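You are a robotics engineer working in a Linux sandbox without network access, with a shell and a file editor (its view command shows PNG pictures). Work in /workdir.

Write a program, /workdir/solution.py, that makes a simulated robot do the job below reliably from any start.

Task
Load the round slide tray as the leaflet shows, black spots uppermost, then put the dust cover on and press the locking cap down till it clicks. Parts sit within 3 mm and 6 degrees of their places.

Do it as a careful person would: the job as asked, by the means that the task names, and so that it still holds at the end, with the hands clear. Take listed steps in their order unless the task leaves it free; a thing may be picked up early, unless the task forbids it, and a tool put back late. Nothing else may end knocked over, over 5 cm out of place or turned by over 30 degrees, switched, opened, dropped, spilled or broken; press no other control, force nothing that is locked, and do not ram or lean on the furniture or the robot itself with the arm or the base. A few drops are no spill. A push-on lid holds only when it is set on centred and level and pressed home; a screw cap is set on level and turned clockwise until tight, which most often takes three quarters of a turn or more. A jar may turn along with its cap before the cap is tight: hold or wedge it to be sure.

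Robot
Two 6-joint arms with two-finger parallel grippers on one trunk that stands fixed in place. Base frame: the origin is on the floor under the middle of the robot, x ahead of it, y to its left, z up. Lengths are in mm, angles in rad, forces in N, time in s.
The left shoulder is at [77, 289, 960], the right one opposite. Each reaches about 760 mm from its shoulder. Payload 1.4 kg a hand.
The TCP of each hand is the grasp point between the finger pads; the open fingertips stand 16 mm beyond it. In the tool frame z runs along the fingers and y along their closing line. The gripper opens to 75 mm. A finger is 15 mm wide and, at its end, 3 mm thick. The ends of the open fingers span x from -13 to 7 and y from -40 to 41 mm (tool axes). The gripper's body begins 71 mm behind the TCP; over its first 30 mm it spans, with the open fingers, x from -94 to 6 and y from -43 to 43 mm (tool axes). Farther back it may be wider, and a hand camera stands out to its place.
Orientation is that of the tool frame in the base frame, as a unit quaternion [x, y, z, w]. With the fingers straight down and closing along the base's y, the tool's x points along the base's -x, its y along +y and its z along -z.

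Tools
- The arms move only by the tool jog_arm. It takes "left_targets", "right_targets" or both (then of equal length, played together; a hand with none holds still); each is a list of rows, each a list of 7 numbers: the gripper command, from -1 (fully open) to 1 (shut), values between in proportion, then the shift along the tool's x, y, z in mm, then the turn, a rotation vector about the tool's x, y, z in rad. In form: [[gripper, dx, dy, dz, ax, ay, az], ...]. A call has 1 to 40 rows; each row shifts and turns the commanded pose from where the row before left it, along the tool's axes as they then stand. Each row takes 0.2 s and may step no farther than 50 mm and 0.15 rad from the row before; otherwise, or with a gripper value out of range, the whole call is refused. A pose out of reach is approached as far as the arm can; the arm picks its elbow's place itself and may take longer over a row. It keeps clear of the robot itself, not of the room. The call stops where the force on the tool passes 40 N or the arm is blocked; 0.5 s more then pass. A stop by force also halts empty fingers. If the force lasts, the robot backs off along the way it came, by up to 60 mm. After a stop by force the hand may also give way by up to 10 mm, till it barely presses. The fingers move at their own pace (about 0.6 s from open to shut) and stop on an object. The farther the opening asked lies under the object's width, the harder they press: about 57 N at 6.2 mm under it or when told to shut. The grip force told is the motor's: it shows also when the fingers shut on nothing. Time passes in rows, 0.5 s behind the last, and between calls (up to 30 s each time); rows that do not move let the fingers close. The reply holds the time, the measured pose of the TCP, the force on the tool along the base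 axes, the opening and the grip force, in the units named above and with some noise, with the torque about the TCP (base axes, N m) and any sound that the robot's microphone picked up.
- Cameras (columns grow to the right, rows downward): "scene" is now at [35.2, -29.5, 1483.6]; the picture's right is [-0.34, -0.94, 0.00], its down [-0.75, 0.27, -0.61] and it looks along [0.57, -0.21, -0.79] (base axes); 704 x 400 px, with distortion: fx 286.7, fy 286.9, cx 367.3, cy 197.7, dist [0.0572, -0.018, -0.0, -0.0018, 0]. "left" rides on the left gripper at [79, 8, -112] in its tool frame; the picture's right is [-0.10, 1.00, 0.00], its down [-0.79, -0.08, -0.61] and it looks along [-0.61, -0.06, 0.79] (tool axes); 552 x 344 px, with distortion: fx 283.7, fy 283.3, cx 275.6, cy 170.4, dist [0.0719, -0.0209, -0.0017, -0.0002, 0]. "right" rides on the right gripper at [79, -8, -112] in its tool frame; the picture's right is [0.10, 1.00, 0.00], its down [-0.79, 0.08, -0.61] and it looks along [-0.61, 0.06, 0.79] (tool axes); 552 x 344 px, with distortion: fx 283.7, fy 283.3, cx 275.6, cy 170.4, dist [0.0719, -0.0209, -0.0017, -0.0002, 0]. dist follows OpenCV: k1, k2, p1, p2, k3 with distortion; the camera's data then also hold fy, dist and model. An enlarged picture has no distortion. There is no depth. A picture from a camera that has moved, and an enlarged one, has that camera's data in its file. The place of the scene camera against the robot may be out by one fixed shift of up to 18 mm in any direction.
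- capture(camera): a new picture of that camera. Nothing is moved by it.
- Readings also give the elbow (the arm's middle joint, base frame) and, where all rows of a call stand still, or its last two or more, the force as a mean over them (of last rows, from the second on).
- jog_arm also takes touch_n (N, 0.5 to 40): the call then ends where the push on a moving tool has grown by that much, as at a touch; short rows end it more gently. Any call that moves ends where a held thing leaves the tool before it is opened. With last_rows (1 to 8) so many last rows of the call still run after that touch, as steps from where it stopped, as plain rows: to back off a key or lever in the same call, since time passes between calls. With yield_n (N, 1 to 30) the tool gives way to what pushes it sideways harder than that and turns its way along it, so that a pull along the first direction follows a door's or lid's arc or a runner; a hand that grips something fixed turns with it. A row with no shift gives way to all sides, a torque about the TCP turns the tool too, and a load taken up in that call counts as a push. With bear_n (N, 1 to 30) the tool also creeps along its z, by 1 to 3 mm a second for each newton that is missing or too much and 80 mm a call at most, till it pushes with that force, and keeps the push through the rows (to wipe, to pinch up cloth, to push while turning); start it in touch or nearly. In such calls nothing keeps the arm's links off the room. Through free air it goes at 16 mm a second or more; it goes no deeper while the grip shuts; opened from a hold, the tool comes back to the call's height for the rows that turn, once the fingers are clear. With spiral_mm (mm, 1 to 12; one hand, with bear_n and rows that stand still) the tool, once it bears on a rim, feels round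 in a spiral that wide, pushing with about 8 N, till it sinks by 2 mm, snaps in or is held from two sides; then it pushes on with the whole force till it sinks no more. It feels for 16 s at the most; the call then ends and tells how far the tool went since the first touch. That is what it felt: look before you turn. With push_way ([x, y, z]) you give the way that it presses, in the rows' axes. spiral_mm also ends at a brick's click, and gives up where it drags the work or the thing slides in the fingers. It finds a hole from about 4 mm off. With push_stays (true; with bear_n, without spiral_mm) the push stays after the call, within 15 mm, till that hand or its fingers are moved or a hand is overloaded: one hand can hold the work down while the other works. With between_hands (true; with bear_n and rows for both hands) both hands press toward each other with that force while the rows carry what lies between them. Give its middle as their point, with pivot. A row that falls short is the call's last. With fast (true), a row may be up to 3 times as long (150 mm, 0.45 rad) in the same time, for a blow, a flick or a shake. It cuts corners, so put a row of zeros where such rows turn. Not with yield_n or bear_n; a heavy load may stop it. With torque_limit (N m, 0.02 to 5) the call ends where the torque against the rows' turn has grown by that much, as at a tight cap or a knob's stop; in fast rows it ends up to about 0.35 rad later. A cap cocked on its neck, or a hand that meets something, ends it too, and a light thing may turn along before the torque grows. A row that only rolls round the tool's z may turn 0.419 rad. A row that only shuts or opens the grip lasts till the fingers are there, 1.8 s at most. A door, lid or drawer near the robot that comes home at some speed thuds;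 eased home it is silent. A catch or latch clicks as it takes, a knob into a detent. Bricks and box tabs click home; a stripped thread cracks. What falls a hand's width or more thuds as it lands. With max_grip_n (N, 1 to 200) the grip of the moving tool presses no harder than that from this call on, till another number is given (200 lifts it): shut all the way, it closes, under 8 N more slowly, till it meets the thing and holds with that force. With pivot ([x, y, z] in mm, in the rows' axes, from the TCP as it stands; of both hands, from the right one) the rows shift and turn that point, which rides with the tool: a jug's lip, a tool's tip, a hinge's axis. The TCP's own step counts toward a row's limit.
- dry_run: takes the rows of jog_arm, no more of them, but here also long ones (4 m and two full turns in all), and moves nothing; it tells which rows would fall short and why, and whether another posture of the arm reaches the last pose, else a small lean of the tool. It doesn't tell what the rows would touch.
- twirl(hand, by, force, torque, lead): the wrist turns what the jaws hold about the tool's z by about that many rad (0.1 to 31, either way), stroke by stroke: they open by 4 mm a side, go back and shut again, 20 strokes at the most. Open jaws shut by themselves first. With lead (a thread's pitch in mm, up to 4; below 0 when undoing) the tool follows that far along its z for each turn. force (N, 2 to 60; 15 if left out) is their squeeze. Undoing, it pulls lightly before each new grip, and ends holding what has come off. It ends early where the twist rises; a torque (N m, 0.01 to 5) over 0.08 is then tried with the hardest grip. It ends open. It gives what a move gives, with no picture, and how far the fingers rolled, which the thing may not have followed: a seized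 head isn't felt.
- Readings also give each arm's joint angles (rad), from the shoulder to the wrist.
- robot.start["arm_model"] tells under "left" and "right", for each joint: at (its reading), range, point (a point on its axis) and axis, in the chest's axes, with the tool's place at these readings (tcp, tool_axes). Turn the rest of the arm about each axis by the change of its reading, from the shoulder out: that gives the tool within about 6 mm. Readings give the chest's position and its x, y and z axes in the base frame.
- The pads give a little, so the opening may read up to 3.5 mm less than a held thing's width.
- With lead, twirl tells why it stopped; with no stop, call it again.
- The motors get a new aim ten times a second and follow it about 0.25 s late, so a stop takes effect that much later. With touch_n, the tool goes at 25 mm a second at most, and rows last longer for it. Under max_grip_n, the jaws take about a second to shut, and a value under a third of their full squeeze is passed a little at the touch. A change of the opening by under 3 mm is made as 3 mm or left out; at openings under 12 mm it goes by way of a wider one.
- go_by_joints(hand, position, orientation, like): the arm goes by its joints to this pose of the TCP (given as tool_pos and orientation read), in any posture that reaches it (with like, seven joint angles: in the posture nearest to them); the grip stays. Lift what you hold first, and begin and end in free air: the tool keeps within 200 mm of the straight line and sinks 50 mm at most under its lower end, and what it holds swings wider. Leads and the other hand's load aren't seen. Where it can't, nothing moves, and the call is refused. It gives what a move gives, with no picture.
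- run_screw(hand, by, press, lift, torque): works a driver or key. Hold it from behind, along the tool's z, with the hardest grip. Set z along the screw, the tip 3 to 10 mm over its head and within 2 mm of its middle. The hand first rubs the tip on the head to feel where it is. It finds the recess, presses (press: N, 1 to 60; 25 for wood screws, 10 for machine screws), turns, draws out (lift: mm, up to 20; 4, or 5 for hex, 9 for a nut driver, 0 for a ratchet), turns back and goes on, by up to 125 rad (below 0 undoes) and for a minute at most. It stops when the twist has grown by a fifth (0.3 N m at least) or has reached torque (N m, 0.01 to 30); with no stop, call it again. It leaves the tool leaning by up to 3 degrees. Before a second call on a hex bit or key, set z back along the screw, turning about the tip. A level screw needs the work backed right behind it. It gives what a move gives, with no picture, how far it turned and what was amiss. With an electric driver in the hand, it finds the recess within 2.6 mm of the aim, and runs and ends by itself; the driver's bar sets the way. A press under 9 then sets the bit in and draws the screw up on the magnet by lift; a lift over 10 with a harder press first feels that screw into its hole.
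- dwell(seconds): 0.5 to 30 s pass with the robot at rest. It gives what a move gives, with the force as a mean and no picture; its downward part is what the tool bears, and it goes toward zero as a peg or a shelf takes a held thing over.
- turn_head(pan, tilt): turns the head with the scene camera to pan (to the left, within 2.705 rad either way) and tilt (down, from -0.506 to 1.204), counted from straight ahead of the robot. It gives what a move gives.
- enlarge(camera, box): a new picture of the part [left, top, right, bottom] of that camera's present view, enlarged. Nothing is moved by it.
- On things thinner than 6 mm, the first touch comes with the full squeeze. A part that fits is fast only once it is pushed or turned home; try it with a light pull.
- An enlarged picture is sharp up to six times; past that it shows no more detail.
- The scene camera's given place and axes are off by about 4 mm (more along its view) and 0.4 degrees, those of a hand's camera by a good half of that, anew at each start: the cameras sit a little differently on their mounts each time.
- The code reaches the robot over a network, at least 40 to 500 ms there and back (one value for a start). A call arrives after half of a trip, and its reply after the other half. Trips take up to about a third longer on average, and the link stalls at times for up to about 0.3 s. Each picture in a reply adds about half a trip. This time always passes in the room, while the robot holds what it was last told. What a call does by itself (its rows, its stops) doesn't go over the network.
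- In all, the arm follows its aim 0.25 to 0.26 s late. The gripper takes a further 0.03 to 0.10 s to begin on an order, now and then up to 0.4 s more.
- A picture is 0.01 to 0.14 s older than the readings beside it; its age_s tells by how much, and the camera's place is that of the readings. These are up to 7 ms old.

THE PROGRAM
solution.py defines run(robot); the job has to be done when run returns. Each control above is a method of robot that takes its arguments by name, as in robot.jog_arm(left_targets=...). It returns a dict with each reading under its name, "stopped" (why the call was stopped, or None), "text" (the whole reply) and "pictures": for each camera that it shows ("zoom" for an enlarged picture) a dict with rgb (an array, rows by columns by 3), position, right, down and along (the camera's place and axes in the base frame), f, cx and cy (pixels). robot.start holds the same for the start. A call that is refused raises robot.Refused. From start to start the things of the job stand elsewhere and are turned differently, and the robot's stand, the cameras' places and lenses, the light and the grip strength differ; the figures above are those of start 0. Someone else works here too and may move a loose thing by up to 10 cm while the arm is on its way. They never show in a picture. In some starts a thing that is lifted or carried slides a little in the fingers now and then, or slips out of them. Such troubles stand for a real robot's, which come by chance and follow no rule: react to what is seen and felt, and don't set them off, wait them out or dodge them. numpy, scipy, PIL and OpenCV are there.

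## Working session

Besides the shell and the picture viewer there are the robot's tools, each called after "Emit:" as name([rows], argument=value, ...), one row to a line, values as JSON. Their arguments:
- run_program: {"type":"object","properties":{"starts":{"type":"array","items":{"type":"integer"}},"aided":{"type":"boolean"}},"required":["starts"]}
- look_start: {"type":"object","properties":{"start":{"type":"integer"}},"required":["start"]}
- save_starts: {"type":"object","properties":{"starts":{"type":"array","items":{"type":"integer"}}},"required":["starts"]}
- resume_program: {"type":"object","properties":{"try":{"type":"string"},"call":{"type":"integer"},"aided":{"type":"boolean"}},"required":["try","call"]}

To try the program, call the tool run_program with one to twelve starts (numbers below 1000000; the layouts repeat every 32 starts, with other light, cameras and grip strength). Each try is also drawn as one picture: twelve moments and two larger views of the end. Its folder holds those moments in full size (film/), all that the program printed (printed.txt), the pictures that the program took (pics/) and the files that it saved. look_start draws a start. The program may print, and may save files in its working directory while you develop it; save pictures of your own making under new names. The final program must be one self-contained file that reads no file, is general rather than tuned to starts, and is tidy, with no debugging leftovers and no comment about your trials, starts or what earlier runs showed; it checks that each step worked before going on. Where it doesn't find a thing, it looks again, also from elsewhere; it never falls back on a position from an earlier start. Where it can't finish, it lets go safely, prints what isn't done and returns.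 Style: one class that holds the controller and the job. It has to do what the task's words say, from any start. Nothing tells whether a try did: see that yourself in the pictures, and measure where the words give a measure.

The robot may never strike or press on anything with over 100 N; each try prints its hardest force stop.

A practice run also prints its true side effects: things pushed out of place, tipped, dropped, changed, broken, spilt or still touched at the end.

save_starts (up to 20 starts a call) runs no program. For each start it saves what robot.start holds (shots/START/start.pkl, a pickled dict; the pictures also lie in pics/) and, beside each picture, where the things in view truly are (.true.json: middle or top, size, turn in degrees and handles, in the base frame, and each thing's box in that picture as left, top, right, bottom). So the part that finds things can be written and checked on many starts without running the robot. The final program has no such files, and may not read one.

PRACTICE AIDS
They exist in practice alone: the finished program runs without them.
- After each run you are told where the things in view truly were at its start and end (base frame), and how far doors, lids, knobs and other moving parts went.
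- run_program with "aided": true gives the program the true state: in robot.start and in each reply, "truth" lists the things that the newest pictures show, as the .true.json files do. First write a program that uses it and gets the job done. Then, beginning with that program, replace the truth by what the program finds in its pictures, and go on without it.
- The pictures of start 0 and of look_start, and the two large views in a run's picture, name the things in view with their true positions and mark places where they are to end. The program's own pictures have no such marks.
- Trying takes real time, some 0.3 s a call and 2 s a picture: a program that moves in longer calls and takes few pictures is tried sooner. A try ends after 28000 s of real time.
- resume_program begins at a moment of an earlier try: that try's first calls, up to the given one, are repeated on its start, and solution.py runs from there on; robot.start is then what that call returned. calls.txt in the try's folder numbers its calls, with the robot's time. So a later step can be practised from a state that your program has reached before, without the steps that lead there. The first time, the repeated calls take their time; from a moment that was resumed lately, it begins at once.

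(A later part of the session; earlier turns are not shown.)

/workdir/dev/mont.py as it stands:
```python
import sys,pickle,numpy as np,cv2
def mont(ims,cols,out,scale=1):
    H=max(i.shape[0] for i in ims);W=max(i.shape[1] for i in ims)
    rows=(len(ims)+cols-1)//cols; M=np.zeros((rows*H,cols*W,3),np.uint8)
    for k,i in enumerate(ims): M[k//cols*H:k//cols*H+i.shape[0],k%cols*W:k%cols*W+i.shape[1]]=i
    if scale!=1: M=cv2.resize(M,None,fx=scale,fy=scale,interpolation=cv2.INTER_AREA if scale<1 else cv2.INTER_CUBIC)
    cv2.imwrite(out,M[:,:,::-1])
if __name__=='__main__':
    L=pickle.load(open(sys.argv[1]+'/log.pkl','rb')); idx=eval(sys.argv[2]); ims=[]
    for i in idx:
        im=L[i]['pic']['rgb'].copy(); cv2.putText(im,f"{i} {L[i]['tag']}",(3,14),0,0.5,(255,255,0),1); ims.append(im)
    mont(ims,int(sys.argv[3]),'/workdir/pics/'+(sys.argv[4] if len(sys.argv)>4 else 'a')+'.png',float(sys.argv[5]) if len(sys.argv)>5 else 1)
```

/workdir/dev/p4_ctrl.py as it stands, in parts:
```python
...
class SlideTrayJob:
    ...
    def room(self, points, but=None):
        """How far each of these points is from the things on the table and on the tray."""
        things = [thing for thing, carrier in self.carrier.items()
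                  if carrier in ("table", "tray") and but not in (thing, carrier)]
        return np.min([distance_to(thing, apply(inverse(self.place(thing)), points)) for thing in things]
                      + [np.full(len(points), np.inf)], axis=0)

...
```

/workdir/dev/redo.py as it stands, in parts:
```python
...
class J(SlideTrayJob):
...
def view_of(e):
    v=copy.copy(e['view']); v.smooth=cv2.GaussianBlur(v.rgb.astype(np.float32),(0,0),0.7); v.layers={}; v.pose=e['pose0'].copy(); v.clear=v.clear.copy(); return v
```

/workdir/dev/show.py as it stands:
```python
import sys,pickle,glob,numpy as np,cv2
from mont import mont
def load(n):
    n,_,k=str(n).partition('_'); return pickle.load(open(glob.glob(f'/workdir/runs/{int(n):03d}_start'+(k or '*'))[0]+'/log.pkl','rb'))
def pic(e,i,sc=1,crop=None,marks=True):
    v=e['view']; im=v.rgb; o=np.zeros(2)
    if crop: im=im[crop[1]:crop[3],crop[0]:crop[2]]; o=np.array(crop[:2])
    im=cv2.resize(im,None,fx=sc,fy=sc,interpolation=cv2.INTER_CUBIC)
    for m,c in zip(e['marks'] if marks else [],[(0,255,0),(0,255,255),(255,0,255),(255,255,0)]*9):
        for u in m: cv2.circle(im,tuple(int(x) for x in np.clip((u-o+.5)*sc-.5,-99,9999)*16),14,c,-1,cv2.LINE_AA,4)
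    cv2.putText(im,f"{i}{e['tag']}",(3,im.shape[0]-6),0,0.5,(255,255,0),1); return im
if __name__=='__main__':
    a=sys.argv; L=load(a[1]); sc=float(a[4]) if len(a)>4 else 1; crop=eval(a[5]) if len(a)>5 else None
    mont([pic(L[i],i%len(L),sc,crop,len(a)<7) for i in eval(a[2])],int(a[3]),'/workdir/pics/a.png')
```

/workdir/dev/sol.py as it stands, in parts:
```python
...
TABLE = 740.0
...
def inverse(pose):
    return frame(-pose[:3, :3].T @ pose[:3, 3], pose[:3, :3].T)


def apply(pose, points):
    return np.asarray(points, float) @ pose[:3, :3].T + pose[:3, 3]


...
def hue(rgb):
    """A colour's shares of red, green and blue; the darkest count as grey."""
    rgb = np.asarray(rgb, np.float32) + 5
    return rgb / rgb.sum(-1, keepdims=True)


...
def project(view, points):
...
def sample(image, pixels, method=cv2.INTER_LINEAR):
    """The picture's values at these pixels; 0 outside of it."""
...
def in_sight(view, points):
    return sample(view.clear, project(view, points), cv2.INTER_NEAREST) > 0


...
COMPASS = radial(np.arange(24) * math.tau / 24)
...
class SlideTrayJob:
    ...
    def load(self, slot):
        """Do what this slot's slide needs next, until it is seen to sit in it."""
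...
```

```bash
cd /workdir/dev; python3 show.py 64_192 "[13,16,22,28,34,19]" 3; sed -n 1,140p p2_models.py
```

```text
# ---------------------------------------------------------------- slides, rack, cover and cap

def slide_edges(eye, colour):
    """The outline of a slide, which is thin along its y, less what lies close behind its film."""
    half, axes, parts = SLIDE_HALF, np.eye(3), []
    for along in range(3):
        first, second = (along + 1) % 3, (along + 2) % 3
        line = np.outer([-0.6, 0, 0.6] if along == 1 else np.arange(-22.5, 23, 3), axes[along])
        for one, other in ((1, 1), (1, -1), (-1, 1), (-1, -1)):
            shown = one * eye[first] > half[first], other * eye[second] > half[second]
            if shown[0] != shown[1]:
                corner = one * half[first] * axes[first] + other * half[second] * axes[second]
                inward = -other * axes[second] if shown[0] else -one * axes[first]
                parts.append(edge_set(line + corner, axes[along], inward, colour))
    edges = np.vstack(parts)
    return edges[~behind_box(edges[:, :3], eye, FILM_HALF)]


def moved(pose, edges):
    return np.c_[apply(pose, edges[:, :3]), edges[:, 3:6] @ pose[:3, :3].T, edges[:, 6:9] @ pose[:3, :3].T, edges[:, 9]]


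def berth(index):
    """Where a slide stands in the rack's frame, whose y runs along the row."""
    return frame([0, (index - 3.5) * RACK_PITCH, RACK_FLOOR + SLIDE / 2])


def rack_edges(eye, racked, slides=True):
    """The rack's slots and, if wanted, the slides in it; racked gives the tint for each slot that has one."""
    near = math.copysign(RACK_HALF, eye[0])
    parts = []
    for index in range(8):
        for side in (1, -1):
            y = berth(index)[1, 3] + side * RACK_GAP / 2
            tops = [-30.0, 30.0] if index in racked else np.arange(-30, 31, 7.5)
            parts.append(edge_set([(x, y, RACK_TOP) for x in tops], X, side * Y))
            if abs(eye[0]) > RACK_HALF + 0.25 * eye[2]:
                parts.append(edge_set([(near, y, z) for z in (10, 14, 18)], Z, side * Y))
    for index, tint in racked.items() if slides else ():
        edges = moved(berth(index), slide_edges(eye - berth(index)[:3, 3], tint))
        parts.append(edges[edges[:, 2] > RACK_TOP + 2][::2])
    edges = np.vstack(parts)
    for index in racked:
        own = np.abs(edges[:, 1] - berth(index)[1, 3]) < SLIDE_THICK / 2 + 0.1
        edges = edges[own | ~behind_slide(edges[:, :3], eye, berth(index), 1.0)]
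    return edges


def drum_edges(eye, radius, bottom, top, count, tint):
    """The outline of an upright drum of this tint."""
    heights = np.linspace(bottom, top, 6)[1:-1]
    far, near = (top, bottom) if eye[2] > top else (bottom, top)
    return np.vstack([ring_edges(eye, radius, far, (-1, -0.15), count, -1, tint),
                      ring_edges(eye, radius, near, (0.15, 1), count, -1, tint),
                      post_sides(eye, radius, heights, -1, tint)])


def cover_edges(eye):
    return drum_edges(eye, COVER_R, 0, COVER_TOP, 96, "clear")


def cap_edges(eye):
    return drum_edges(eye, CAP_R, 0.4, CAP_TOP - 0.6, 48, "red")


def corners(thing):
    """The corners of a box round a thing, in its frame."""
    x, y, low, high = {"tray": (TRAY_R, TRAY_R, 0, HUB_TOP), "rack": (RACK_HALF, 142, 0, RACK_FLOOR + SLIDE),
                       "cover": (COVER_R, COVER_R, 0, COVER_TOP), "cap": (CAP_R, CAP_R, 0, CAP_TOP)
                       }.get(thing, (SLIDE / 2, SLIDE_THICK / 2, -SLIDE / 2, SLIDE / 2))
    return np.array([(a, b, c) for a in (-x, x) for b in (-y, y) for c in (low, high)])


def distance_to(thing, points):
    """How far these points of its frame are from the box or the drums round a thing."""
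    sizes = [(TRAY_R, 0, RIM_TOP), (HUB_R, 0, HUB_TOP), (PIN_R, 0, PIN_TOP)] if thing == "tray" else corners(thing)[-1:]
    if thing in ("tray", "cover", "cap"):
        points = np.c_[np.linalg.norm(points[:, :2], axis=1), 0 * points[:, 1], points[:, 2]]
    return np.linalg.norm(np.maximum(np.abs(points)[:, None] - sizes, 0), axis=2).min(1)


# ---------------------------------------------------------------- searching the table

def ring(radius, height, count=16):
    return radial(np.arange(count) * math.tau / count) * radius + Z * height


def pattern(thing, racked=()):
    """What a thing on the table looks like from afar: (layer, points, weight), and the turns to try."""
    if thing == "tray":
        return [("bright", ring(84, RIM_TOP), -1.5), ("bright", ring(22, TRAY_TOP, 8), -0.7),
                ("wood", ring(60, TRAY_TOP), -1), ("wood", ring(120, 0), 1), ("bright", ring(60, TRAY_TOP), 0.7)], [0]
    if thing == "covered tray":
        return [("wood", np.vstack([ring(70, 45), ring(35, 45, 8)]), -1.5), ("wood", ring(130, 30), 1),
                ("bright", ring(84, 10), -1), ("clear", ring(60, 60), 1)], [0]
    if thing == "cover":
        return [("clear", np.vstack([ring(45, COVER_TOP, 8), ring(80, COVER_TOP)]), 1), ("wood", ring(112, 0), 1),
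                ("wood", ring(80, COVER_TOP), -0.5), ("clear", ring(112, 0), -1)], [0]
    if thing == "cap":
        return [("red", ring(6, CAP_TOP - 4, 6), 1.5), ("wood", ring(32, 0, 12), 1), ("red", ring(32, 0, 12), -1)], [0]
    around = [(x, y, 0) for x in (-62, 62) for y in np.linspace(-140, 140, 6)]
    around += [(x, y, 0) for x in (-20, 20) for y in (-158, 158)]
    slots = [(x, (i - 3.5) * RACK_PITCH, RACK_TOP) for i in range(8) for x in (-28, 0, 28)]
    blocks = [(x, (i - 3) * RACK_PITCH, RACK_TOP) for i in range(7) for x in (-28, 28)]
    parts = [("wood", around, 3), ("bright", slots, -2), ("bright", blocks, 1), ("wood", blocks, 1)]
    parts += [(tint, apply(berth(i), [(x, 0, 22) for x in (-18, 0, 18)]), 0.2) for i, tint in racked.items()]
    return parts, np.arange(-90, 90 if "any" in racked.values() else 270, 3) * DEG


def search(view, parts, yaws, centre, half, count, cell=3.0):
    """The poses, best first, at which a pattern matches within a square on the table."""
    edge = int(160 / cell)
    steps = (np.arange(2 * (int(half / cell) + edge) + 1) - int(half / cell) - edge) * cell
    grid = np.stack(np.meshgrid(centre[0] + steps, centre[1] + steps, [centre[2]], indexing="ij"), -1)[:, :, 0]
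    size, maps = len(steps) - 2 * edge, {}
    for name, points, _ in parts:
        for height in {round(point[2]) for point in points}:
            if (name, height) not in maps:
                image = np.minimum(layer(view, name), 1.0)
                maps[name, height] = cv2.GaussianBlur(sample(image, project(view, grid + Z * height)), (0, 0), 0.7)
    best, best_yaw = np.full((size, size), -9, np.float32), np.zeros((size, size))
    for yaw in yaws:
        score = np.zeros((size, size), np.float32)
        for name, points, weight in parts:
            for point in apply(upright(0 * Z, yaw), points):
                row, column = np.rint(point[:2] / cell).astype(int) + edge
                score += weight / len(points) * maps[name, round(point[2])][row:row + size, column:column + size]
        best_yaw[score > best] = yaw
        best = np.maximum(best, score)
    grid = grid[edge:-edge, edge:-edge]
    tops = (best >= cv2.dilate(best, np.ones((13, 13)))) & (sample(np.ones_like(view.clear), project(view, grid)) > 0)
    return [upright(grid[tops][i], best_yaw[tops][i]) for i in np.argsort(-best[tops])[:count]]


def tinted(view, tint, points):
    """How much of a tint the picture shows at those of these points that are in sight."""
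    seen = in_sight(view, points)
    return sample(layer(view, tint), project(view, points))[seen].mean() if seen.any() else 0.0
```

View /workdir/pics/a.png

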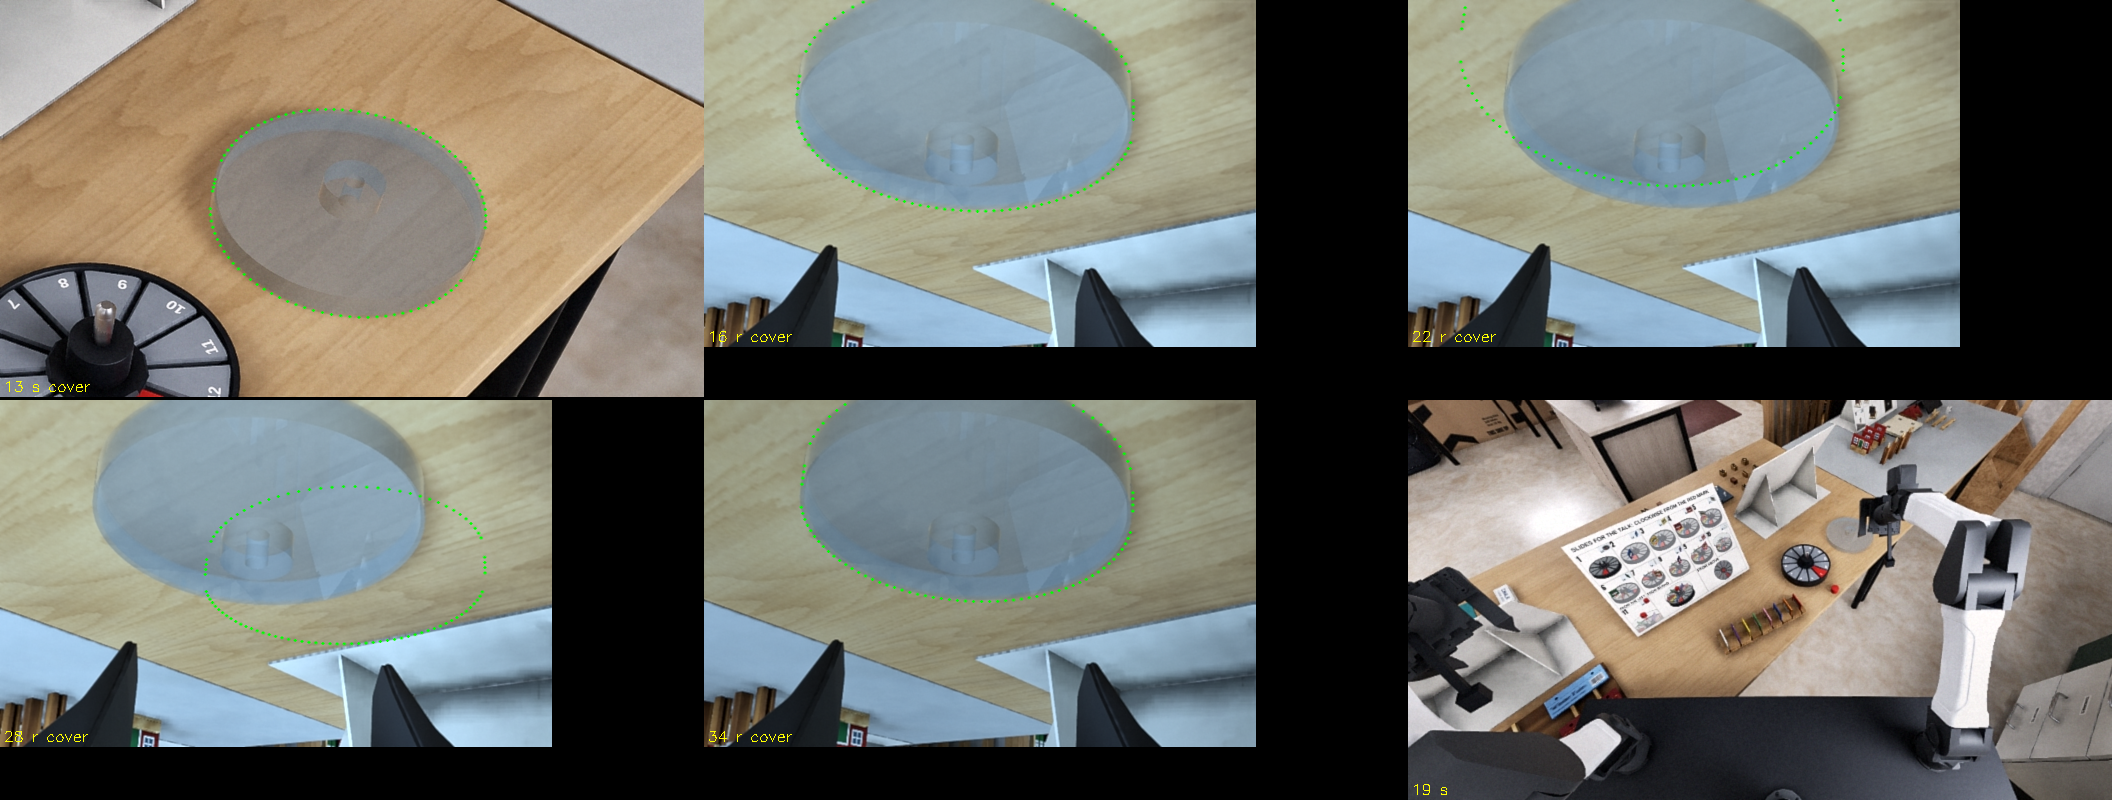

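```bash
cd /workdir/dev; cat p1_geom.py; cat reg.py; cat regs.py; sed -n 140,200p p2_models.py
```

```text
"""Load the round slide tray, put its dust cover on and click the locking cap home.

Lengths are in mm and angles in rad; a pose is a 4 x 4 matrix. The arms are soft and their
readings are some degrees off, so every grasp and every placing is aimed by fitting a model
of the part to a picture from the camera of the hand that does it.
"""
import contextlib
import copy
import itertools
import math
from types import SimpleNamespace

import cv2
import numpy as np
from scipy.optimize import linear_sum_assignment
from scipy.spatial.transform import Rotation

# The leaflet's order, clockwise from the red mark.
ORDER = ("blue", "yellow", "red", "white", "green", "orange", "purple", "pink")

# Sizes of the parts; heights count from the table.
TABLE = 740.0
SLIDE, SLIDE_THICK = 50.0, 3.0
TRAY_R, TRAY_TOP, RIM_R, RIM_TOP = 88.0, 31.2, 83.0, 33.2
SLOT_R, SLOT_HALF, SLOT_FLOOR, PITCH = 57.0, 2.05, 6.0, math.pi / 6
HUB_R, HUB_TOP, PIN_R, PIN_TOP = 19.8, 57.2, 6.0, 88.0
RACK_PITCH, RACK_TOP, RACK_HALF, RACK_FLOOR, RACK_GAP = 36.0, 22.0, 33.0, 6.0, 4.6
COVER_R, COVER_TOP, KNOB_R = 92.2, 18.0, 20.0
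CAP_R, CAP_TOP = 12.6, 20.0

# The tints that edges are sought by; an edge's layer is its tint's number here, 0 is brightness.
TINTS = {"bright": None, "blue": (36, 66, 142), "yellow": (209, 180, 50), "red": (130, 23, 20),
         "white": (220, 215, 215), "green": (46, 110, 58), "orange": (180, 92, 34), "purple": (88, 48, 132),
         "pink": (208, 134, 157), "any": None, "clear": (122, 118, 116), "wood": (163, 127, 89)}
LAYERS = list(TINTS)

X, Y, Z = np.eye(3)
SLIDE_HALF, FILM_HALF = np.array([SLIDE, SLIDE_THICK, SLIDE]) / 2, np.array([18, 2.4, 13])
DEG = math.pi / 180
PROBE = np.array([0.1] * 3 + [0.001] * 3)


# ---------------------------------------------------------------- geometry

def turn(vector):
    return cv2.Rodrigues(np.asarray(vector, float))[0]


def turn_of(rotation):
    return Rotation.from_matrix(rotation).as_rotvec()


def frame(place=(0, 0, 0), rotation=np.eye(3)):
    pose = np.eye(4)
    pose[:3, :3], pose[:3, 3] = rotation, place
    return pose


def nudge(step):
    """The pose of a small shift and turn, given as six numbers."""
    return frame(step[:3], turn(step[3:6]))


def step_of(pose):
    return np.r_[pose[:3, 3], turn_of(pose[:3, :3])]


def inverse(pose):
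    return frame(-pose[:3, :3].T @ pose[:3, 3], pose[:3, :3].T)


def apply(pose, points):
    return np.asarray(points, float) @ pose[:3, :3].T + pose[:3, 3]


def upright(place, yaw=0.0):
    return frame(place, turn(Z * yaw))


def raised(pose, height):
    return frame(Z * height) @ pose


def backed(pose, length):
    """A tool's pose, drawn back along its fingers."""
    return pose @ frame(-Z * length)


def heading(vector):
    return math.atan2(vector[1], vector[0])


def wrap(angle):
    return (angle + math.pi) % math.tau - math.pi


def unit(vector):
    return vector / np.linalg.norm(vector, axis=-1, keepdims=True)


def radial(angles):
    return np.stack([np.cos(angles), np.sin(angles), np.zeros_like(angles)], -1)


def pointing(azimuth, tilt):
    """Fingers down, then leant by tilt so that they point towards azimuth."""
    return turn(Z * azimuth) @ turn(-Y * tilt) @ np.diag([-1.0, 1.0, -1.0])


def square(rotation):
    u, _, v = np.linalg.svd(rotation)
    return u @ v


# ---------------------------------------------------------------- cameras

def make_view(picture):
    axes = square(np.c_[picture["right"], picture["down"], picture["along"]])
    return SimpleNamespace(
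        rgb=picture["rgb"], pose=frame(picture["position"], axes),
        f=np.array([picture["f"], picture.get("fy", picture["f"])]),
        c=np.array([picture["cx"], picture["cy"]]),
        dist=np.array(picture.get("dist", np.zeros(5)), float),
        smooth=cv2.GaussianBlur(picture["rgb"].astype(np.float32), (0, 0), 0.7),
        clear=np.ones(picture["rgb"].shape[:2], np.uint8), layers={})


def hue(rgb):
    """A colour's shares of red, green and blue; the darkest count as grey."""
    rgb = np.asarray(rgb, np.float32) + 5
    return rgb / rgb.sum(-1, keepdims=True)


def layer(view, name):
    """A picture's brightness (1 if well lit), or its likeness (0 to 1) to a tint or to any but wood."""
    if name not in view.layers:
        value = view.smooth.max(2)
        if name == "bright":
            image = value / np.percentile(value, 70)
        elif name == "any":
            image = 1 - layer(view, "wood")
        else:
            tint = hue(TINTS[name])
            span = max(0.11, np.linalg.norm(tint - hue(TINTS["wood"])))
            lit = np.clip((value - 50) / (150 if name == "white" else 30), 0, 1) if span < 0.13 else 1
            image = np.exp(-np.square(hue(view.smooth) - tint).sum(2) / (0.7 * span) ** 2) * lit
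        view.layers[name] = image.astype(np.float32)
    return view.layers[name]


def project(view, points):
    local = (np.asarray(points, float) - view.pose[:3, 3]) @ view.pose[:3, :3]
    depth = np.maximum(local[..., 2], 1.0)
    x, y = local[..., 0] / depth, local[..., 1] / depth
    k1, k2, p1, p2, k3 = view.dist
    r = np.minimum(x * x + y * y, 2.4)
    gain = 1 + r * (k1 + r * (k2 + r * k3))
    return np.stack([x * gain + 2 * p1 * x * y + p2 * (r + 2 * x * x),
                     y * gain + p1 * (r + 2 * y * y) + 2 * p2 * x * y], -1) * view.f + view.c


def sample(image, pixels, method=cv2.INTER_LINEAR):
    """The picture's values at these pixels; 0 outside of it."""
    pixels = np.asarray(pixels, np.float32)
    if not pixels.size:
        return np.zeros(pixels.shape[:-1] + image.shape[2:], image.dtype)
    rows = pixels.reshape(len(pixels), -1, 2)
    return cv2.remap(image, rows, None, method).reshape(pixels.shape[:-1] + image.shape[2:])


def in_sight(view, points):
    return sample(view.clear, project(view, points), cv2.INTER_NEAREST) > 0


def hand_pieces(width):
    """Corners of the convex pieces of a gripper that is open so wide, in its tool frame."""
    outline = ((16, -7, 3), (0, -19, 7), (-40, -55, 18), (-66, -97, 25))
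    pieces = [np.array([(x, side * (width / 2 + y), z) for z, back, thick in outline[i:i + 2]
                        for x in (6, back) for y in (0, thick)])
              for side in (1, -1) for i in range(3)]
    reach = max(52, width / 2 + 25)
    pieces.append(np.array([(x, y, z) for x in (-97, 10) for y in (-reach, reach) for z in (-62, -95)]))
    return pieces


def blank(view, points, margin):
    """Mark the outline round these points as hidden."""
    hull = cv2.convexHull(np.clip(project(view, points), -4000, 4000).astype(np.int32))
    cv2.fillConvexPoly(view.clear, hull, 0)
    if margin:
        cv2.polylines(view.clear, [hull], True, 0, 2 * margin)


# ---------------------------------------------------------------- fitting edges

def edge_set(points, along, rising, tint="bright"):
    """Points on edges, each with the edge's direction and the side on which its layer rises."""
    points = np.asarray(points, float).reshape(-1, 3)
    spread = [np.broadcast_to(v, points.shape) for v in (along, rising)]
    return np.c_[points, spread[0], spread[1], np.full(len(points), LAYERS.index(tint))]


def edge_normals(view, pose, edges):
    """Where the edge points lie in the picture, and which way their layers rise there."""
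    points = apply(pose, edges[:, :3])
    pixels = project(view, points)
    along = unit(project(view, points + 0.5 * edges[:, 3:6] @ pose[:3, :3].T) - pixels + 1e-9)
    normal = np.c_[-along[:, 1], along[:, 0]]
    rising = project(view, points + 0.5 * edges[:, 6:9] @ pose[:3, :3].T) - pixels
    return pixels, normal * np.where((rising * normal).sum(1) < 0, -1, 1)[:, None]


def seek_edges(view, pose, edges, reach):
    """Search across each edge for the sharpest step at which its layer rises; white in shade may also fall."""
    pixels, normal = edge_normals(view, pose, edges)
    offsets = np.arange(-reach - 1, reach + 1.01, 0.5)
    path = pixels[:, None] + offsets[:, None] * normal[:, None]
    rise, gate = np.zeros((2, len(edges), len(offsets) - 2))
    for index in np.unique(edges[:, 9]).astype(int):
        chosen, image = edges[:, 9] == index, layer(view, LAYERS[index])
        if index == 0:
            profile = sample(image, path[chosen])
            rise[chosen], gate[chosen] = profile[:, 2:] - profile[:, :-2], 1
        else:
            profile, inner, step = sample(view.smooth, path[chosen]) / 220, path[chosen, 1:-1], normal[chosen, None]
            rise[chosen] = np.linalg.norm(profile[:, 2:] - profile[:, :-2], axis=2)
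            gain = sample(image, inner + 1.6 * step) - sample(image, inner - 2.2 * step)
            gate[chosen] = np.clip(2.5 * gain, 0.35 * (LAYERS[index] == "white"), 1)
    clear = sample(view.clear, path, cv2.INTER_NEAREST) > 0
    rise[~(clear[:, 2:] & clear[:, :-2])] = -1
    peaks = (rise[:, 1:-1] >= np.maximum(rise[:, :-2], rise[:, 2:])) & (np.minimum(rise[:, :-2], rise[:, 2:]) > 0)
    merit = peaks * rise[:, 1:-1] * gate[:, 1:-1]
    rows, best = np.arange(len(edges)), (merit * (1 - 0.35 * (offsets[2:-2] / reach) ** 2)).argmax(1)
    low, top, high = (rise[rows, best + i] for i in range(3))
    offset = offsets[best + 2] + 0.25 * (low - high) / np.minimum(low - 2 * top + high, -1e-9)
    seen = clear[:, len(offsets) // 2]
    found = seen & (merit[rows, best] > np.where(edges[:, 9] == 0, 0.02, 0.012))
    return pixels + np.where(found, offset, 0)[:, None] * normal, normal, found, seen


def fit_edges(view, pose, model, reaches, expected, weight):
    """Move a pose until the model's edges lie on the picture's.

    model(eye) gives the edges seen from a point of the thing's frame; weight (6 x 6) holds the
    pose to the expected one. Blur may move all edges alike, which is fitted too. The result
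    tells how many edge points agree, what share that is of those in sight, and how firmly they
    fix each of the six directions.
    """
    nudges = [nudge(row) for row in np.diag(PROBE)]
    for reach in reaches:
        edges = model(apply(inverse(pose), view.pose[:3, 3]))
        targets, normal, found, seen = seek_edges(view, pose, edges, reach)
        if found.sum() < 8:
            return SimpleNamespace(pose=pose, agree=0, share=0.0, seen=seen.sum())
        points, targets, normal = edges[found, :3], targets[found], normal[found]

        def misses(trial):
            return ((project(view, apply(trial, points)) - targets) * normal).sum(1)

        scale, blur = max(0.7, reach / 3.5), 0.0
        for soft in (2 * scale, 1.4 * scale, scale, scale):
            miss = misses(pose)
            slope = np.stack([misses(pose @ small) - miss for small in nudges], 1) / PROBE
            trust = 1 / (soft * (1 + ((miss - blur) / soft) ** 2)) ** 2
            common = trust / (trust.sum() + 0.4 ** -2)
            blur = common @ miss
            firmness = slope.T @ (trust[:, None] * (slope - common @ slope))
            pull = slope.T @ (trust * (miss - blur)) + weight @ step_of(inverse(expected) @ pose)
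            pose = pose @ nudge(-np.linalg.solve(firmness + weight, pull))
    agree = int((np.abs(misses(pose) - np.clip(blur, -0.5, 0.5)) < 0.9).sum())
    return SimpleNamespace(pose=pose, agree=agree, share=agree / seen.sum(), seen=seen.sum(), firmness=firmness)


def likely_shifts(view, pose, model, spread, count):
    """Poses within this spread (6 x 6) that move the whole outline onto the picture's edges."""
    edges = model(apply(inverse(pose), view.pose[:3, 3]))
    edges = edges[::max(1, len(edges) // 160)]
    pixels, normal = edge_normals(view, pose, edges)
    middle = edges[:, :3].mean(0)
    slope = np.stack([project(view, apply(pose @ nudge(row), middle)) - project(view, apply(pose, middle))
                      for row in np.diag(PROBE)], 1) / PROBE
    scatter = slope @ spread @ slope.T
    reach = int(min(90, 3.2 * math.sqrt(scatter.diagonal().max()))) // 2 * 2 + 2
    steps = np.arange(-reach, reach + 1, 2)
    shifts = np.stack(np.meshgrid(steps, steps, indexing="ij"), -1)
    places = np.rint(pixels).astype(int) + shifts[:, :, None]
    column = np.clip(places[..., 0], 0, view.clear.shape[1] - 1)
    row = np.clip(places[..., 1], 0, view.clear.shape[0] - 1)
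    clear = cv2.erode(view.clear, np.ones((5, 5)), borderValue=0)
    score = np.zeros(shifts.shape[:2], np.float32)
    for index in np.unique(edges[:, 9]).astype(int):
        chosen = edges[:, 9] == index
        down, right = (g * clear for g in np.gradient(cv2.GaussianBlur(layer(view, LAYERS[index]), (0, 0), 1.6)))
        at = row[..., chosen], column[..., chosen]
        score += np.tanh(20 * (right[at] * normal[chosen, 0] + down[at] * normal[chosen, 1])).sum(-1)
    tops = score >= cv2.dilate(score, np.ones((5, 5)))
    best = shifts[tops][np.argsort(-score[tops])[:count]]
    return [pose @ nudge(spread @ slope.T @ np.linalg.solve(scatter, shift)) for shift in best]


def match(view, expected, model, spread, good=0.75):
    """The best fit of a model within this spread (6 x 6) of its expected pose."""
    weight = np.linalg.inv(spread)
    fits = [fit_edges(view, expected, model, (6, 4, 3, 2), expected, weight)]
    if fits[0].share < good:
        fits += [fit_edges(view, start, model, (9, 7, 5, 4, 3, 2, 2), expected, weight)
                 for start in likely_shifts(view, expected, model, spread, 5)]
    return max(fits, key=lambda fit: fit.agree * fit.share)


def behind_post(points, eye, radius, top):
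    """Whether an upright post on the frame's origin hides these points."""
    way = eye - points
    last = np.clip((top - points[:, 2]) / np.maximum(way[:, 2], 1e-6), 0, 1)
    nearest = np.clip(-(points[:, :2] * way[:, :2]).sum(1) / (way[:, :2] ** 2).sum(1), 0, last)
    gap = np.linalg.norm(points[:, :2] + nearest[:, None] * way[:, :2], axis=1)
    return (gap < radius) & (points[:, 2] < top)


def behind_box(points, eye, half):
    """Whether a box of these half sizes about the frame's origin hides these points."""
    way = eye - points + 1e-9
    first, second = (-half - points) / way, (half - points) / way
    enter, leave = np.minimum(first, second).max(1), np.maximum(first, second).min(1)
    return (enter < leave) & (leave > 0) & (enter < 1)


def behind_slide(points, eye, slide, margin=2.0):
    back = inverse(slide)
    return behind_box(apply(back, points), apply(back, eye), SLIDE_HALF + margin)


def post_sides(eye, radius, heights, outward=1, tint="bright"):
    """The two upright outlines of a post on the frame's origin."""
    spread = math.acos(min(1.0, radius / math.hypot(eye[0], eye[1])))
    sides = radial(heading(eye) + np.array([spread, -spread]))
    return np.vstack([edge_set(side * radius + np.outer(heights, Z), Z, outward * side, tint) for side in sides])


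def ring_edges(eye, radius, height, facing, count=72, outward=1, tint="bright"):
    """The part of a level ring whose outside faces the eye by a cosine within this range."""
    out = radial((np.arange(count) + 0.5) * math.tau / count)
    cosine = (unit((eye - out * radius) * [1, 1, 0]) * out).sum(1)
    out = out[(cosine >= facing[0]) & (cosine <= facing[1])]
    return edge_set(out * radius + Z * height, np.cross(Z, out), outward * out, tint)


# ---------------------------------------------------------------- the tray

def seat(slot):
    """Where a slide stands in the tray's frame; slot 0 is the first, and x points to the hub."""
    return upright(radial(np.array(-slot * PITCH)) * SLOT_R + Z * (SLOT_FLOOR + SLIDE / 2), math.pi - slot * PITCH)


def tray_edges(eye, loaded=()):
    """The edges of the tray's rim, slots and hub; none if it is seen almost level."""
    if eye[2] < RIM_TOP + 26:
        return np.zeros((0, 10))
    parts = [ring_edges(eye, TRAY_R, RIM_TOP, (-1, -0.1)), ring_edges(eye, TRAY_R, 0, (0.4, 1), 48)]
    for slot in range(12):
        out = radial(np.array(-slot * PITCH))
        across = np.cross(Z, out)
        slant = eye @ across / max(eye[2] - TRAY_TOP, 1.0)
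        line = np.outer(np.arange(36.0, 78, 4), out)
        for side in (1, -1) if slot not in loaded else ():
            if side * slant > 0.59:
                parts.append(edge_set(line + side * 3.4 * across + Z * TRAY_TOP, out, side * across))
            elif side * slant > -1.1:
                parts.append(edge_set(line + side * SLOT_HALF * across + Z * (TRAY_TOP - 2.3), out, side * across))
        if eye @ out > 31.2 - 0.5 * (eye[2] - TRAY_TOP):
            parts.append(edge_set(31.2 * out + np.outer([-5.5, 5.5], across) + Z * TRAY_TOP, across, out))
        out = radial(np.array((0.5 - slot) * PITCH))
        across = np.cross(Z, out)
        chord = 81.8 * out + np.outer([-10.0, -5, 0, 5, 10], across) + Z * TRAY_TOP
        lip = chord + (eye - chord) * (RIM_TOP - TRAY_TOP) / max(eye[2] - TRAY_TOP, 1.0)
        hidden = np.linalg.norm(lip[:, :2], axis=1) > RIM_R
        lip = unit(lip[hidden] * [1, 1, 0])
        parts += [edge_set(chord[~hidden], across, -out), edge_set(lip * RIM_R + Z * RIM_TOP, np.cross(Z, lip), -lip)]
    edges = np.vstack(parts)
    edges = edges[~behind_post(edges[:, :3], eye, HUB_R + 2, HUB_TOP + 2)]
    edges = np.vstack([edges, ring_edges(eye, HUB_R, HUB_TOP, (-1, -0.3), 36), post_sides(eye, HUB_R, [44, 48, 52])])
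    hidden = behind_post(edges[:, :3], eye, PIN_R + 2, PIN_TOP + 2)
    for slot in loaded:
        hidden |= behind_slide(edges[:, :3], eye, seat(slot))
    return edges[~hidden]
import sys,os
os.environ['OMP_NUM_THREADS']='1'; os.environ['OPENBLAS_NUM_THREADS']='1'
from redo import *
from multiprocessing import Pool
cv2.setNumThreads(1)
class K(J):
    def trace(s,kind,*a):
        if kind=='fit': s.cur.update(n=a[2].agree,share=a[2].share,d=step_of(inverse(s.place(a[1]))@a[2].pose))
        if kind=='surprise': s.cur.setdefault('sur',a[1])
def one(arg):
    d,only=arg; out=[]
    try: L=pickle.load(open(d+'/log.pkl','rb'))
    except Exception: return out
    for i,e in enumerate(L):
        things=e['tag'].split()[1:]
        if not things or (only and not set(things)&set(only)): continue
        j=K(e); v=view_of(e)
        if any(t not in j.carrier or t in j.astray and j.carrier[t]=='table' for t in things) or len(set(things))<len(things) or v.camera=='scene': continue
        for t in things:
            j.cur=dict(run=d.split('/')[-1],i=i,thing=t,cam=v.camera,car=j.carrier[t],own=j.carrier[t]==v.camera)
            j.cur['ok']=j.measure(v,t); out.append(j.cur)
    return out
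if __name__=='__main__':
    ds=[d for r in sys.argv[2].split(',') for d in sorted(glob.glob(f'/workdir/runs/{r}'))]
    with Pool(2) as p: R=sum(p.map(one,[(d,sys.argv[3:]) for d in ds],1),[])
    pickle.dump(R,open(f'/tmp/reg_{sys.argv[1]}.pkl','wb')); print(len(R))
import pickle,sys,numpy as np
from collections import defaultdict
ORDER = ("blue", "yellow", "red", "white", "green", "orange", "purple", "pink")
for name in sys.argv[1:]:
    R=pickle.load(open(f'/tmp/reg_{name}.pkl','rb')); G=defaultdict(list)
    for r in R:
        if 'share' in r: G[(r['thing'] if r['thing'] not in ORDER or r['thing']=='white' else 'slide', 'own' if r['own'] else 'watched' if r['car'] in('left','right') else r['car'])].append(r)
    print(name)
    for k in sorted(G):
        g=G[k]; s=np.array([r['share'] for r in g]); d=np.array([np.linalg.norm(r['d'][:3]) for r in g])
        print(f"  {k[0]:6}{k[1]:8} n={len(g):4} share p0/5/50 {np.percentile(s,[0,5,50]).round(2)} d p50/95/100 {np.percentile(d,[50,95,100]).round(1)} fail {sum(r['ok'] is False for r in g)} surprised {sum(r.get('sur',0)>20 for r in g)} weak+surprised {sum(r.get('sur',0)>20 and r['share']<.7 for r in g)}")
    return sample(layer(view, tint), project(view, points))[seen].mean() if seen.any() else 0.0


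def slide_shows(view, pose, colour):
    """How much of its colour a slide with this pose shows along its top, which may lean to either side."""
    top = np.outer(np.linspace(-20, 20, 9), X) + (SLIDE / 2 - 0.7) * Z
    return max(tinted(view, colour, apply(pose, top + lean * Y)) for lean in (0, 2, -2, 4, -4))


def tray_steps(view, pose, loaded):
    """By how many slots this pose of the tray must be turned to suit the red mark and the slides; 0 if seen flat."""
    if unit(view.pose[:3, 3] - apply(pose, Z * TRAY_TOP))[2] < 0.5:
        return 0
    mark = np.vstack([radial(np.array([0.3, 0.5, 0.7]) * PITCH) * r for r in (48, 56, 64)]) + Z * TRAY_TOP
    scores = []
    for steps in range(12):
        trial = pose @ upright(0 * Z, steps * PITCH)
        eye, points = apply(inverse(trial), view.pose[:3, 3]), mark
        for slot in loaded:
            points = points[~behind_slide(points, eye, seat(slot))]
        scores.append(tinted(view, "red", apply(trial, points)) * len(points) / 4.5 + 0.7 * (steps == 0)
                      + sum(slide_shows(view, trial @ seat(slot), ORDER[slot]) for slot in loaded))
    return int(np.argmax(scores))
```

```bash
cd /workdir/dev; cat redo.py; ls /workdir/runs | sed 's/_.*//' | sort | uniq -c | tr '\n' ' '; du -sh /workdir/runs; df -h /workdir | tail -1; ls /workdir/runs/*/log.pkl | wc -l; ls /workdir/shots | wc -l
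```

```text
import pickle,glob,copy,numpy as np,cv2,sol
from sol import *
def logs(*runs):
    for r in runs:
        for d in sorted(glob.glob(f'/workdir/runs/{r}')):
            try: yield d.split('/')[-1],pickle.load(open(d+'/log.pkl','rb'))
            except Exception as e: pass
class J(SlideTrayJob):
    def __init__(s,e):
        s.__dict__.update(copy.deepcopy(e['snap'])); s.now=e['now']; s.fits=[]
    def trace(s,kind,*a):
        if kind=='fit': s.fits.append(a[2])
def view_of(e):
    v=copy.copy(e['view']); v.smooth=cv2.GaussianBlur(v.rgb.astype(np.float32),(0,0),0.7); v.layers={}; v.pose=e['pose0'].copy(); v.clear=v.clear.copy(); return v
      1 002       1 003       1 004       1 005       1 006       1 007       1 008       1 009       1 010       1 011       8 012       8 013       1 014       1 015       1 016       1 017       1 018       1 019       1 020       1 021       1 022       4 023       8 024       1 025       5 026       1 027       1 028       4 029       1 030       3 031       6 032       1 033       2 034       6 035       2 036       8 037       3 038       1 039       8 040       1 041       4 042       3 043       3 044       8 045       2 046       1 047       1 048       1 049       4 050       8 051       8 052       8 053       8 054       2 055       1 056       1 057       1 058       1 059       1 060       1 061       1 062       1 063       8 064       1 065 19G	/workdir/runs
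/dev/vda        252G   20G   62G  25% /
136
16
```

```bash
cd /workdir/dev; cat > h1.py <<'EOF'
import os
os.environ['OMP_NUM_THREADS']='1'; os.environ['OPENBLAS_NUM_THREADS']='1'
from redo import *
from multiprocessing import Pool
cv2.setNumThreads(1)
def one(d):
    out=[]
    try: L=pickle.load(open(d+'/log.pkl','rb'))
    except Exception: return out
    for i,e in enumerate(L):
        try:
            j=J(e); v=view_of(e)
            if 'cap' not in j.carrier or 'rack' not in j.carrier: continue
            g=np.stack(np.meshgrid(np.arange(150,900,12.),np.arange(-700,700,12.),[TABLE]),-1).reshape(-1,3)
            g=g[((j.ground-g@COMPASS.T).min(1)>0)]
            g=g[(apply(inverse(v.pose),g)[:,2]>50)]
            g=g[in_sight(v,g)]
            g=g[j.room(g)>25]
            if len(g)<15: continue
            c=sample(v.smooth,project(v,g))
            out.append((d.split('/')[-1],i,v.camera,e['tag'],np.median(hue(c),0),np.median(c,0),len(g),v.smooth.reshape(-1,3).mean(0)))
        except Exception as ex: pass
    return out
if __name__=='__main__':
    ds=[d for r in ('03[5-9]_*','04*','05[0-2]*','064*') for d in sorted(glob.glob(f'/workdir/runs/{r}'))]
    with Pool(2) as p: R=sum(p.map(one,ds,1),[])
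    pickle.dump(R,open('/tmp/hues.pkl','wb')); print(len(R))
EOF
time python3 h1.py
cat > h2.py <<'EOF'
import pickle,numpy as np
from collections import defaultdict
np.set_printoptions(precision=3,suppress=True,linewidth=200)
R=pickle.load(open('/tmp/hues.pkl','rb')); G=defaultdict(list)
for r in R: G[r[0],r[2]].append(r)
rows=[]
for k,g in G.items():
    if len(g)<3: continue
    h=np.array([r[4] for r in g]); rows.append((np.median(h[:,0]-h[:,2]),k,np.median(h,0),np.percentile(h[:,0]-h[:,2],[0,10,90,100]),np.median([r[5] for r in g],0),len(g)))
rows.sort(key=lambda r:r[0])
for cam in ('hand','scene'):
    rr=[r for r in rows if (r[1][1]=='scene')==(cam=='scene')]
    print(cam,len(rr))
    for r in rr[:8]+rr[len(rr)//2:len(rr)//2+2]+rr[-4:]: print(' ',r[1],r[2],r[3],r[4].round(),r[5])
EOF
python3 h2.py
```

```text
4368
hand 102
  ('064_start192', 'right') [0.349 0.35  0.301] [-0.05   0.046  0.052  0.052] [161. 161. 138.] 11
  ('040_start96', 'left') [0.368 0.34  0.294] [0.043 0.067 0.131 0.14 ] [104.  97.  84.] 20
  ('035_start39', 'right') [0.364 0.348 0.288] [-0.037  0.049  0.095  0.108] [180. 173. 144.] 46
  ('052_start160', 'left') [0.372 0.337 0.291] [0.05  0.078 0.088 0.144] [84. 74. 63.] 20
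  ('039_start33', 'left') [0.375 0.339 0.287] [0.068 0.072 0.107 0.113] [126. 120.  90.] 4
  ('038_start33', 'left') [0.376 0.338 0.285] [0.046 0.08  0.169 0.177] [123. 113.  86.] 26
  ('040_start104', 'left') [0.374 0.342 0.283] [0.    0.069 0.115 0.121] [169. 154. 128.] 36
  ('037_start65', 'left') [0.379 0.339 0.285] [0.059 0.087 0.158 0.16 ] [152. 139. 116.] 20
  ('050_start18', 'right') [0.401 0.343 0.256] [0.053 0.075 0.178 0.187] [175. 152. 113.] 36
  ('046_start16', 'right') [0.402 0.341 0.257] [0.019 0.081 0.159 0.162] [161. 138. 104.] 50
  ('050_start50', 'left') [0.433 0.332 0.235] [0.107 0.114 0.209 0.227] [182. 139.  98.] 52
  ('064_start230', 'right') [0.432 0.334 0.234] [0.084 0.13  0.2   0.201] [176. 136.  94.] 5
  ('051_start80', 'right') [0.433 0.336 0.231] [0.075 0.132 0.218 0.222] [175. 138.  95.] 50
  ('064_start198', 'right') [0.438 0.332 0.23 ] [0.098 0.142 0.209 0.21 ] [166. 134.  91.] 5
scene 18
  ('064_start192', 'scene') [0.362 0.332 0.306] [0.052 0.053 0.145 0.146] [184. 161. 134.] 16
  ('064_start256', 'scene') [0.37  0.329 0.302] [0.052 0.055 0.072 0.073] [163. 138. 112.] 3
  ('052_start160', 'scene') [0.371 0.336 0.294] [0.064 0.068 0.176 0.181] [163. 141. 110.] 11
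  ('037_start64', 'scene') [0.371 0.337 0.292] [0.065 0.069 0.14  0.177] [161. 139. 110.] 5
  ('035_start47', 'scene') [0.376 0.337 0.288] [0.069 0.073 0.167 0.187] [192. 163. 124.] 3
  ('064_start262', 'scene') [0.374 0.335 0.285] [0.072 0.075 0.091 0.091] [160. 152. 132.] 3
  ('040_start104', 'scene') [0.384 0.339 0.275] [0.1   0.102 0.123 0.127] [166. 150. 123.] 3
  ('038_start34', 'scene') [0.4   0.335 0.264] [0.124 0.126 0.144 0.144] [163. 138. 108.] 6
  ('038_start76', 'scene') [0.403 0.344 0.252] [0.144 0.145 0.157 0.159] [141. 123.  90.] 6
  ('035_start41', 'scene') [0.413 0.336 0.25 ] [0.146 0.15  0.172 0.174] [177. 146. 108.] 3
  ('039_start33', 'scene') [0.414 0.337 0.246] [0.091 0.127 0.177 0.181] [146. 125.  93.] 6
  ('038_start33', 'scene') [0.416 0.336 0.245] [0.092 0.112 0.179 0.179] [147. 124.  93.] 8
  ('041_start99', 'scene') [0.423 0.332 0.243] [0.082 0.169 0.184 0.185] [148. 118.  85.] 15
  ('064_start294', 'scene') [0.432 0.327 0.238] [0.192 0.192 0.211 0.214] [157. 122.  86.] 7
real	0m16.406s
user	0m27.867s
sys	0m3.223s
```

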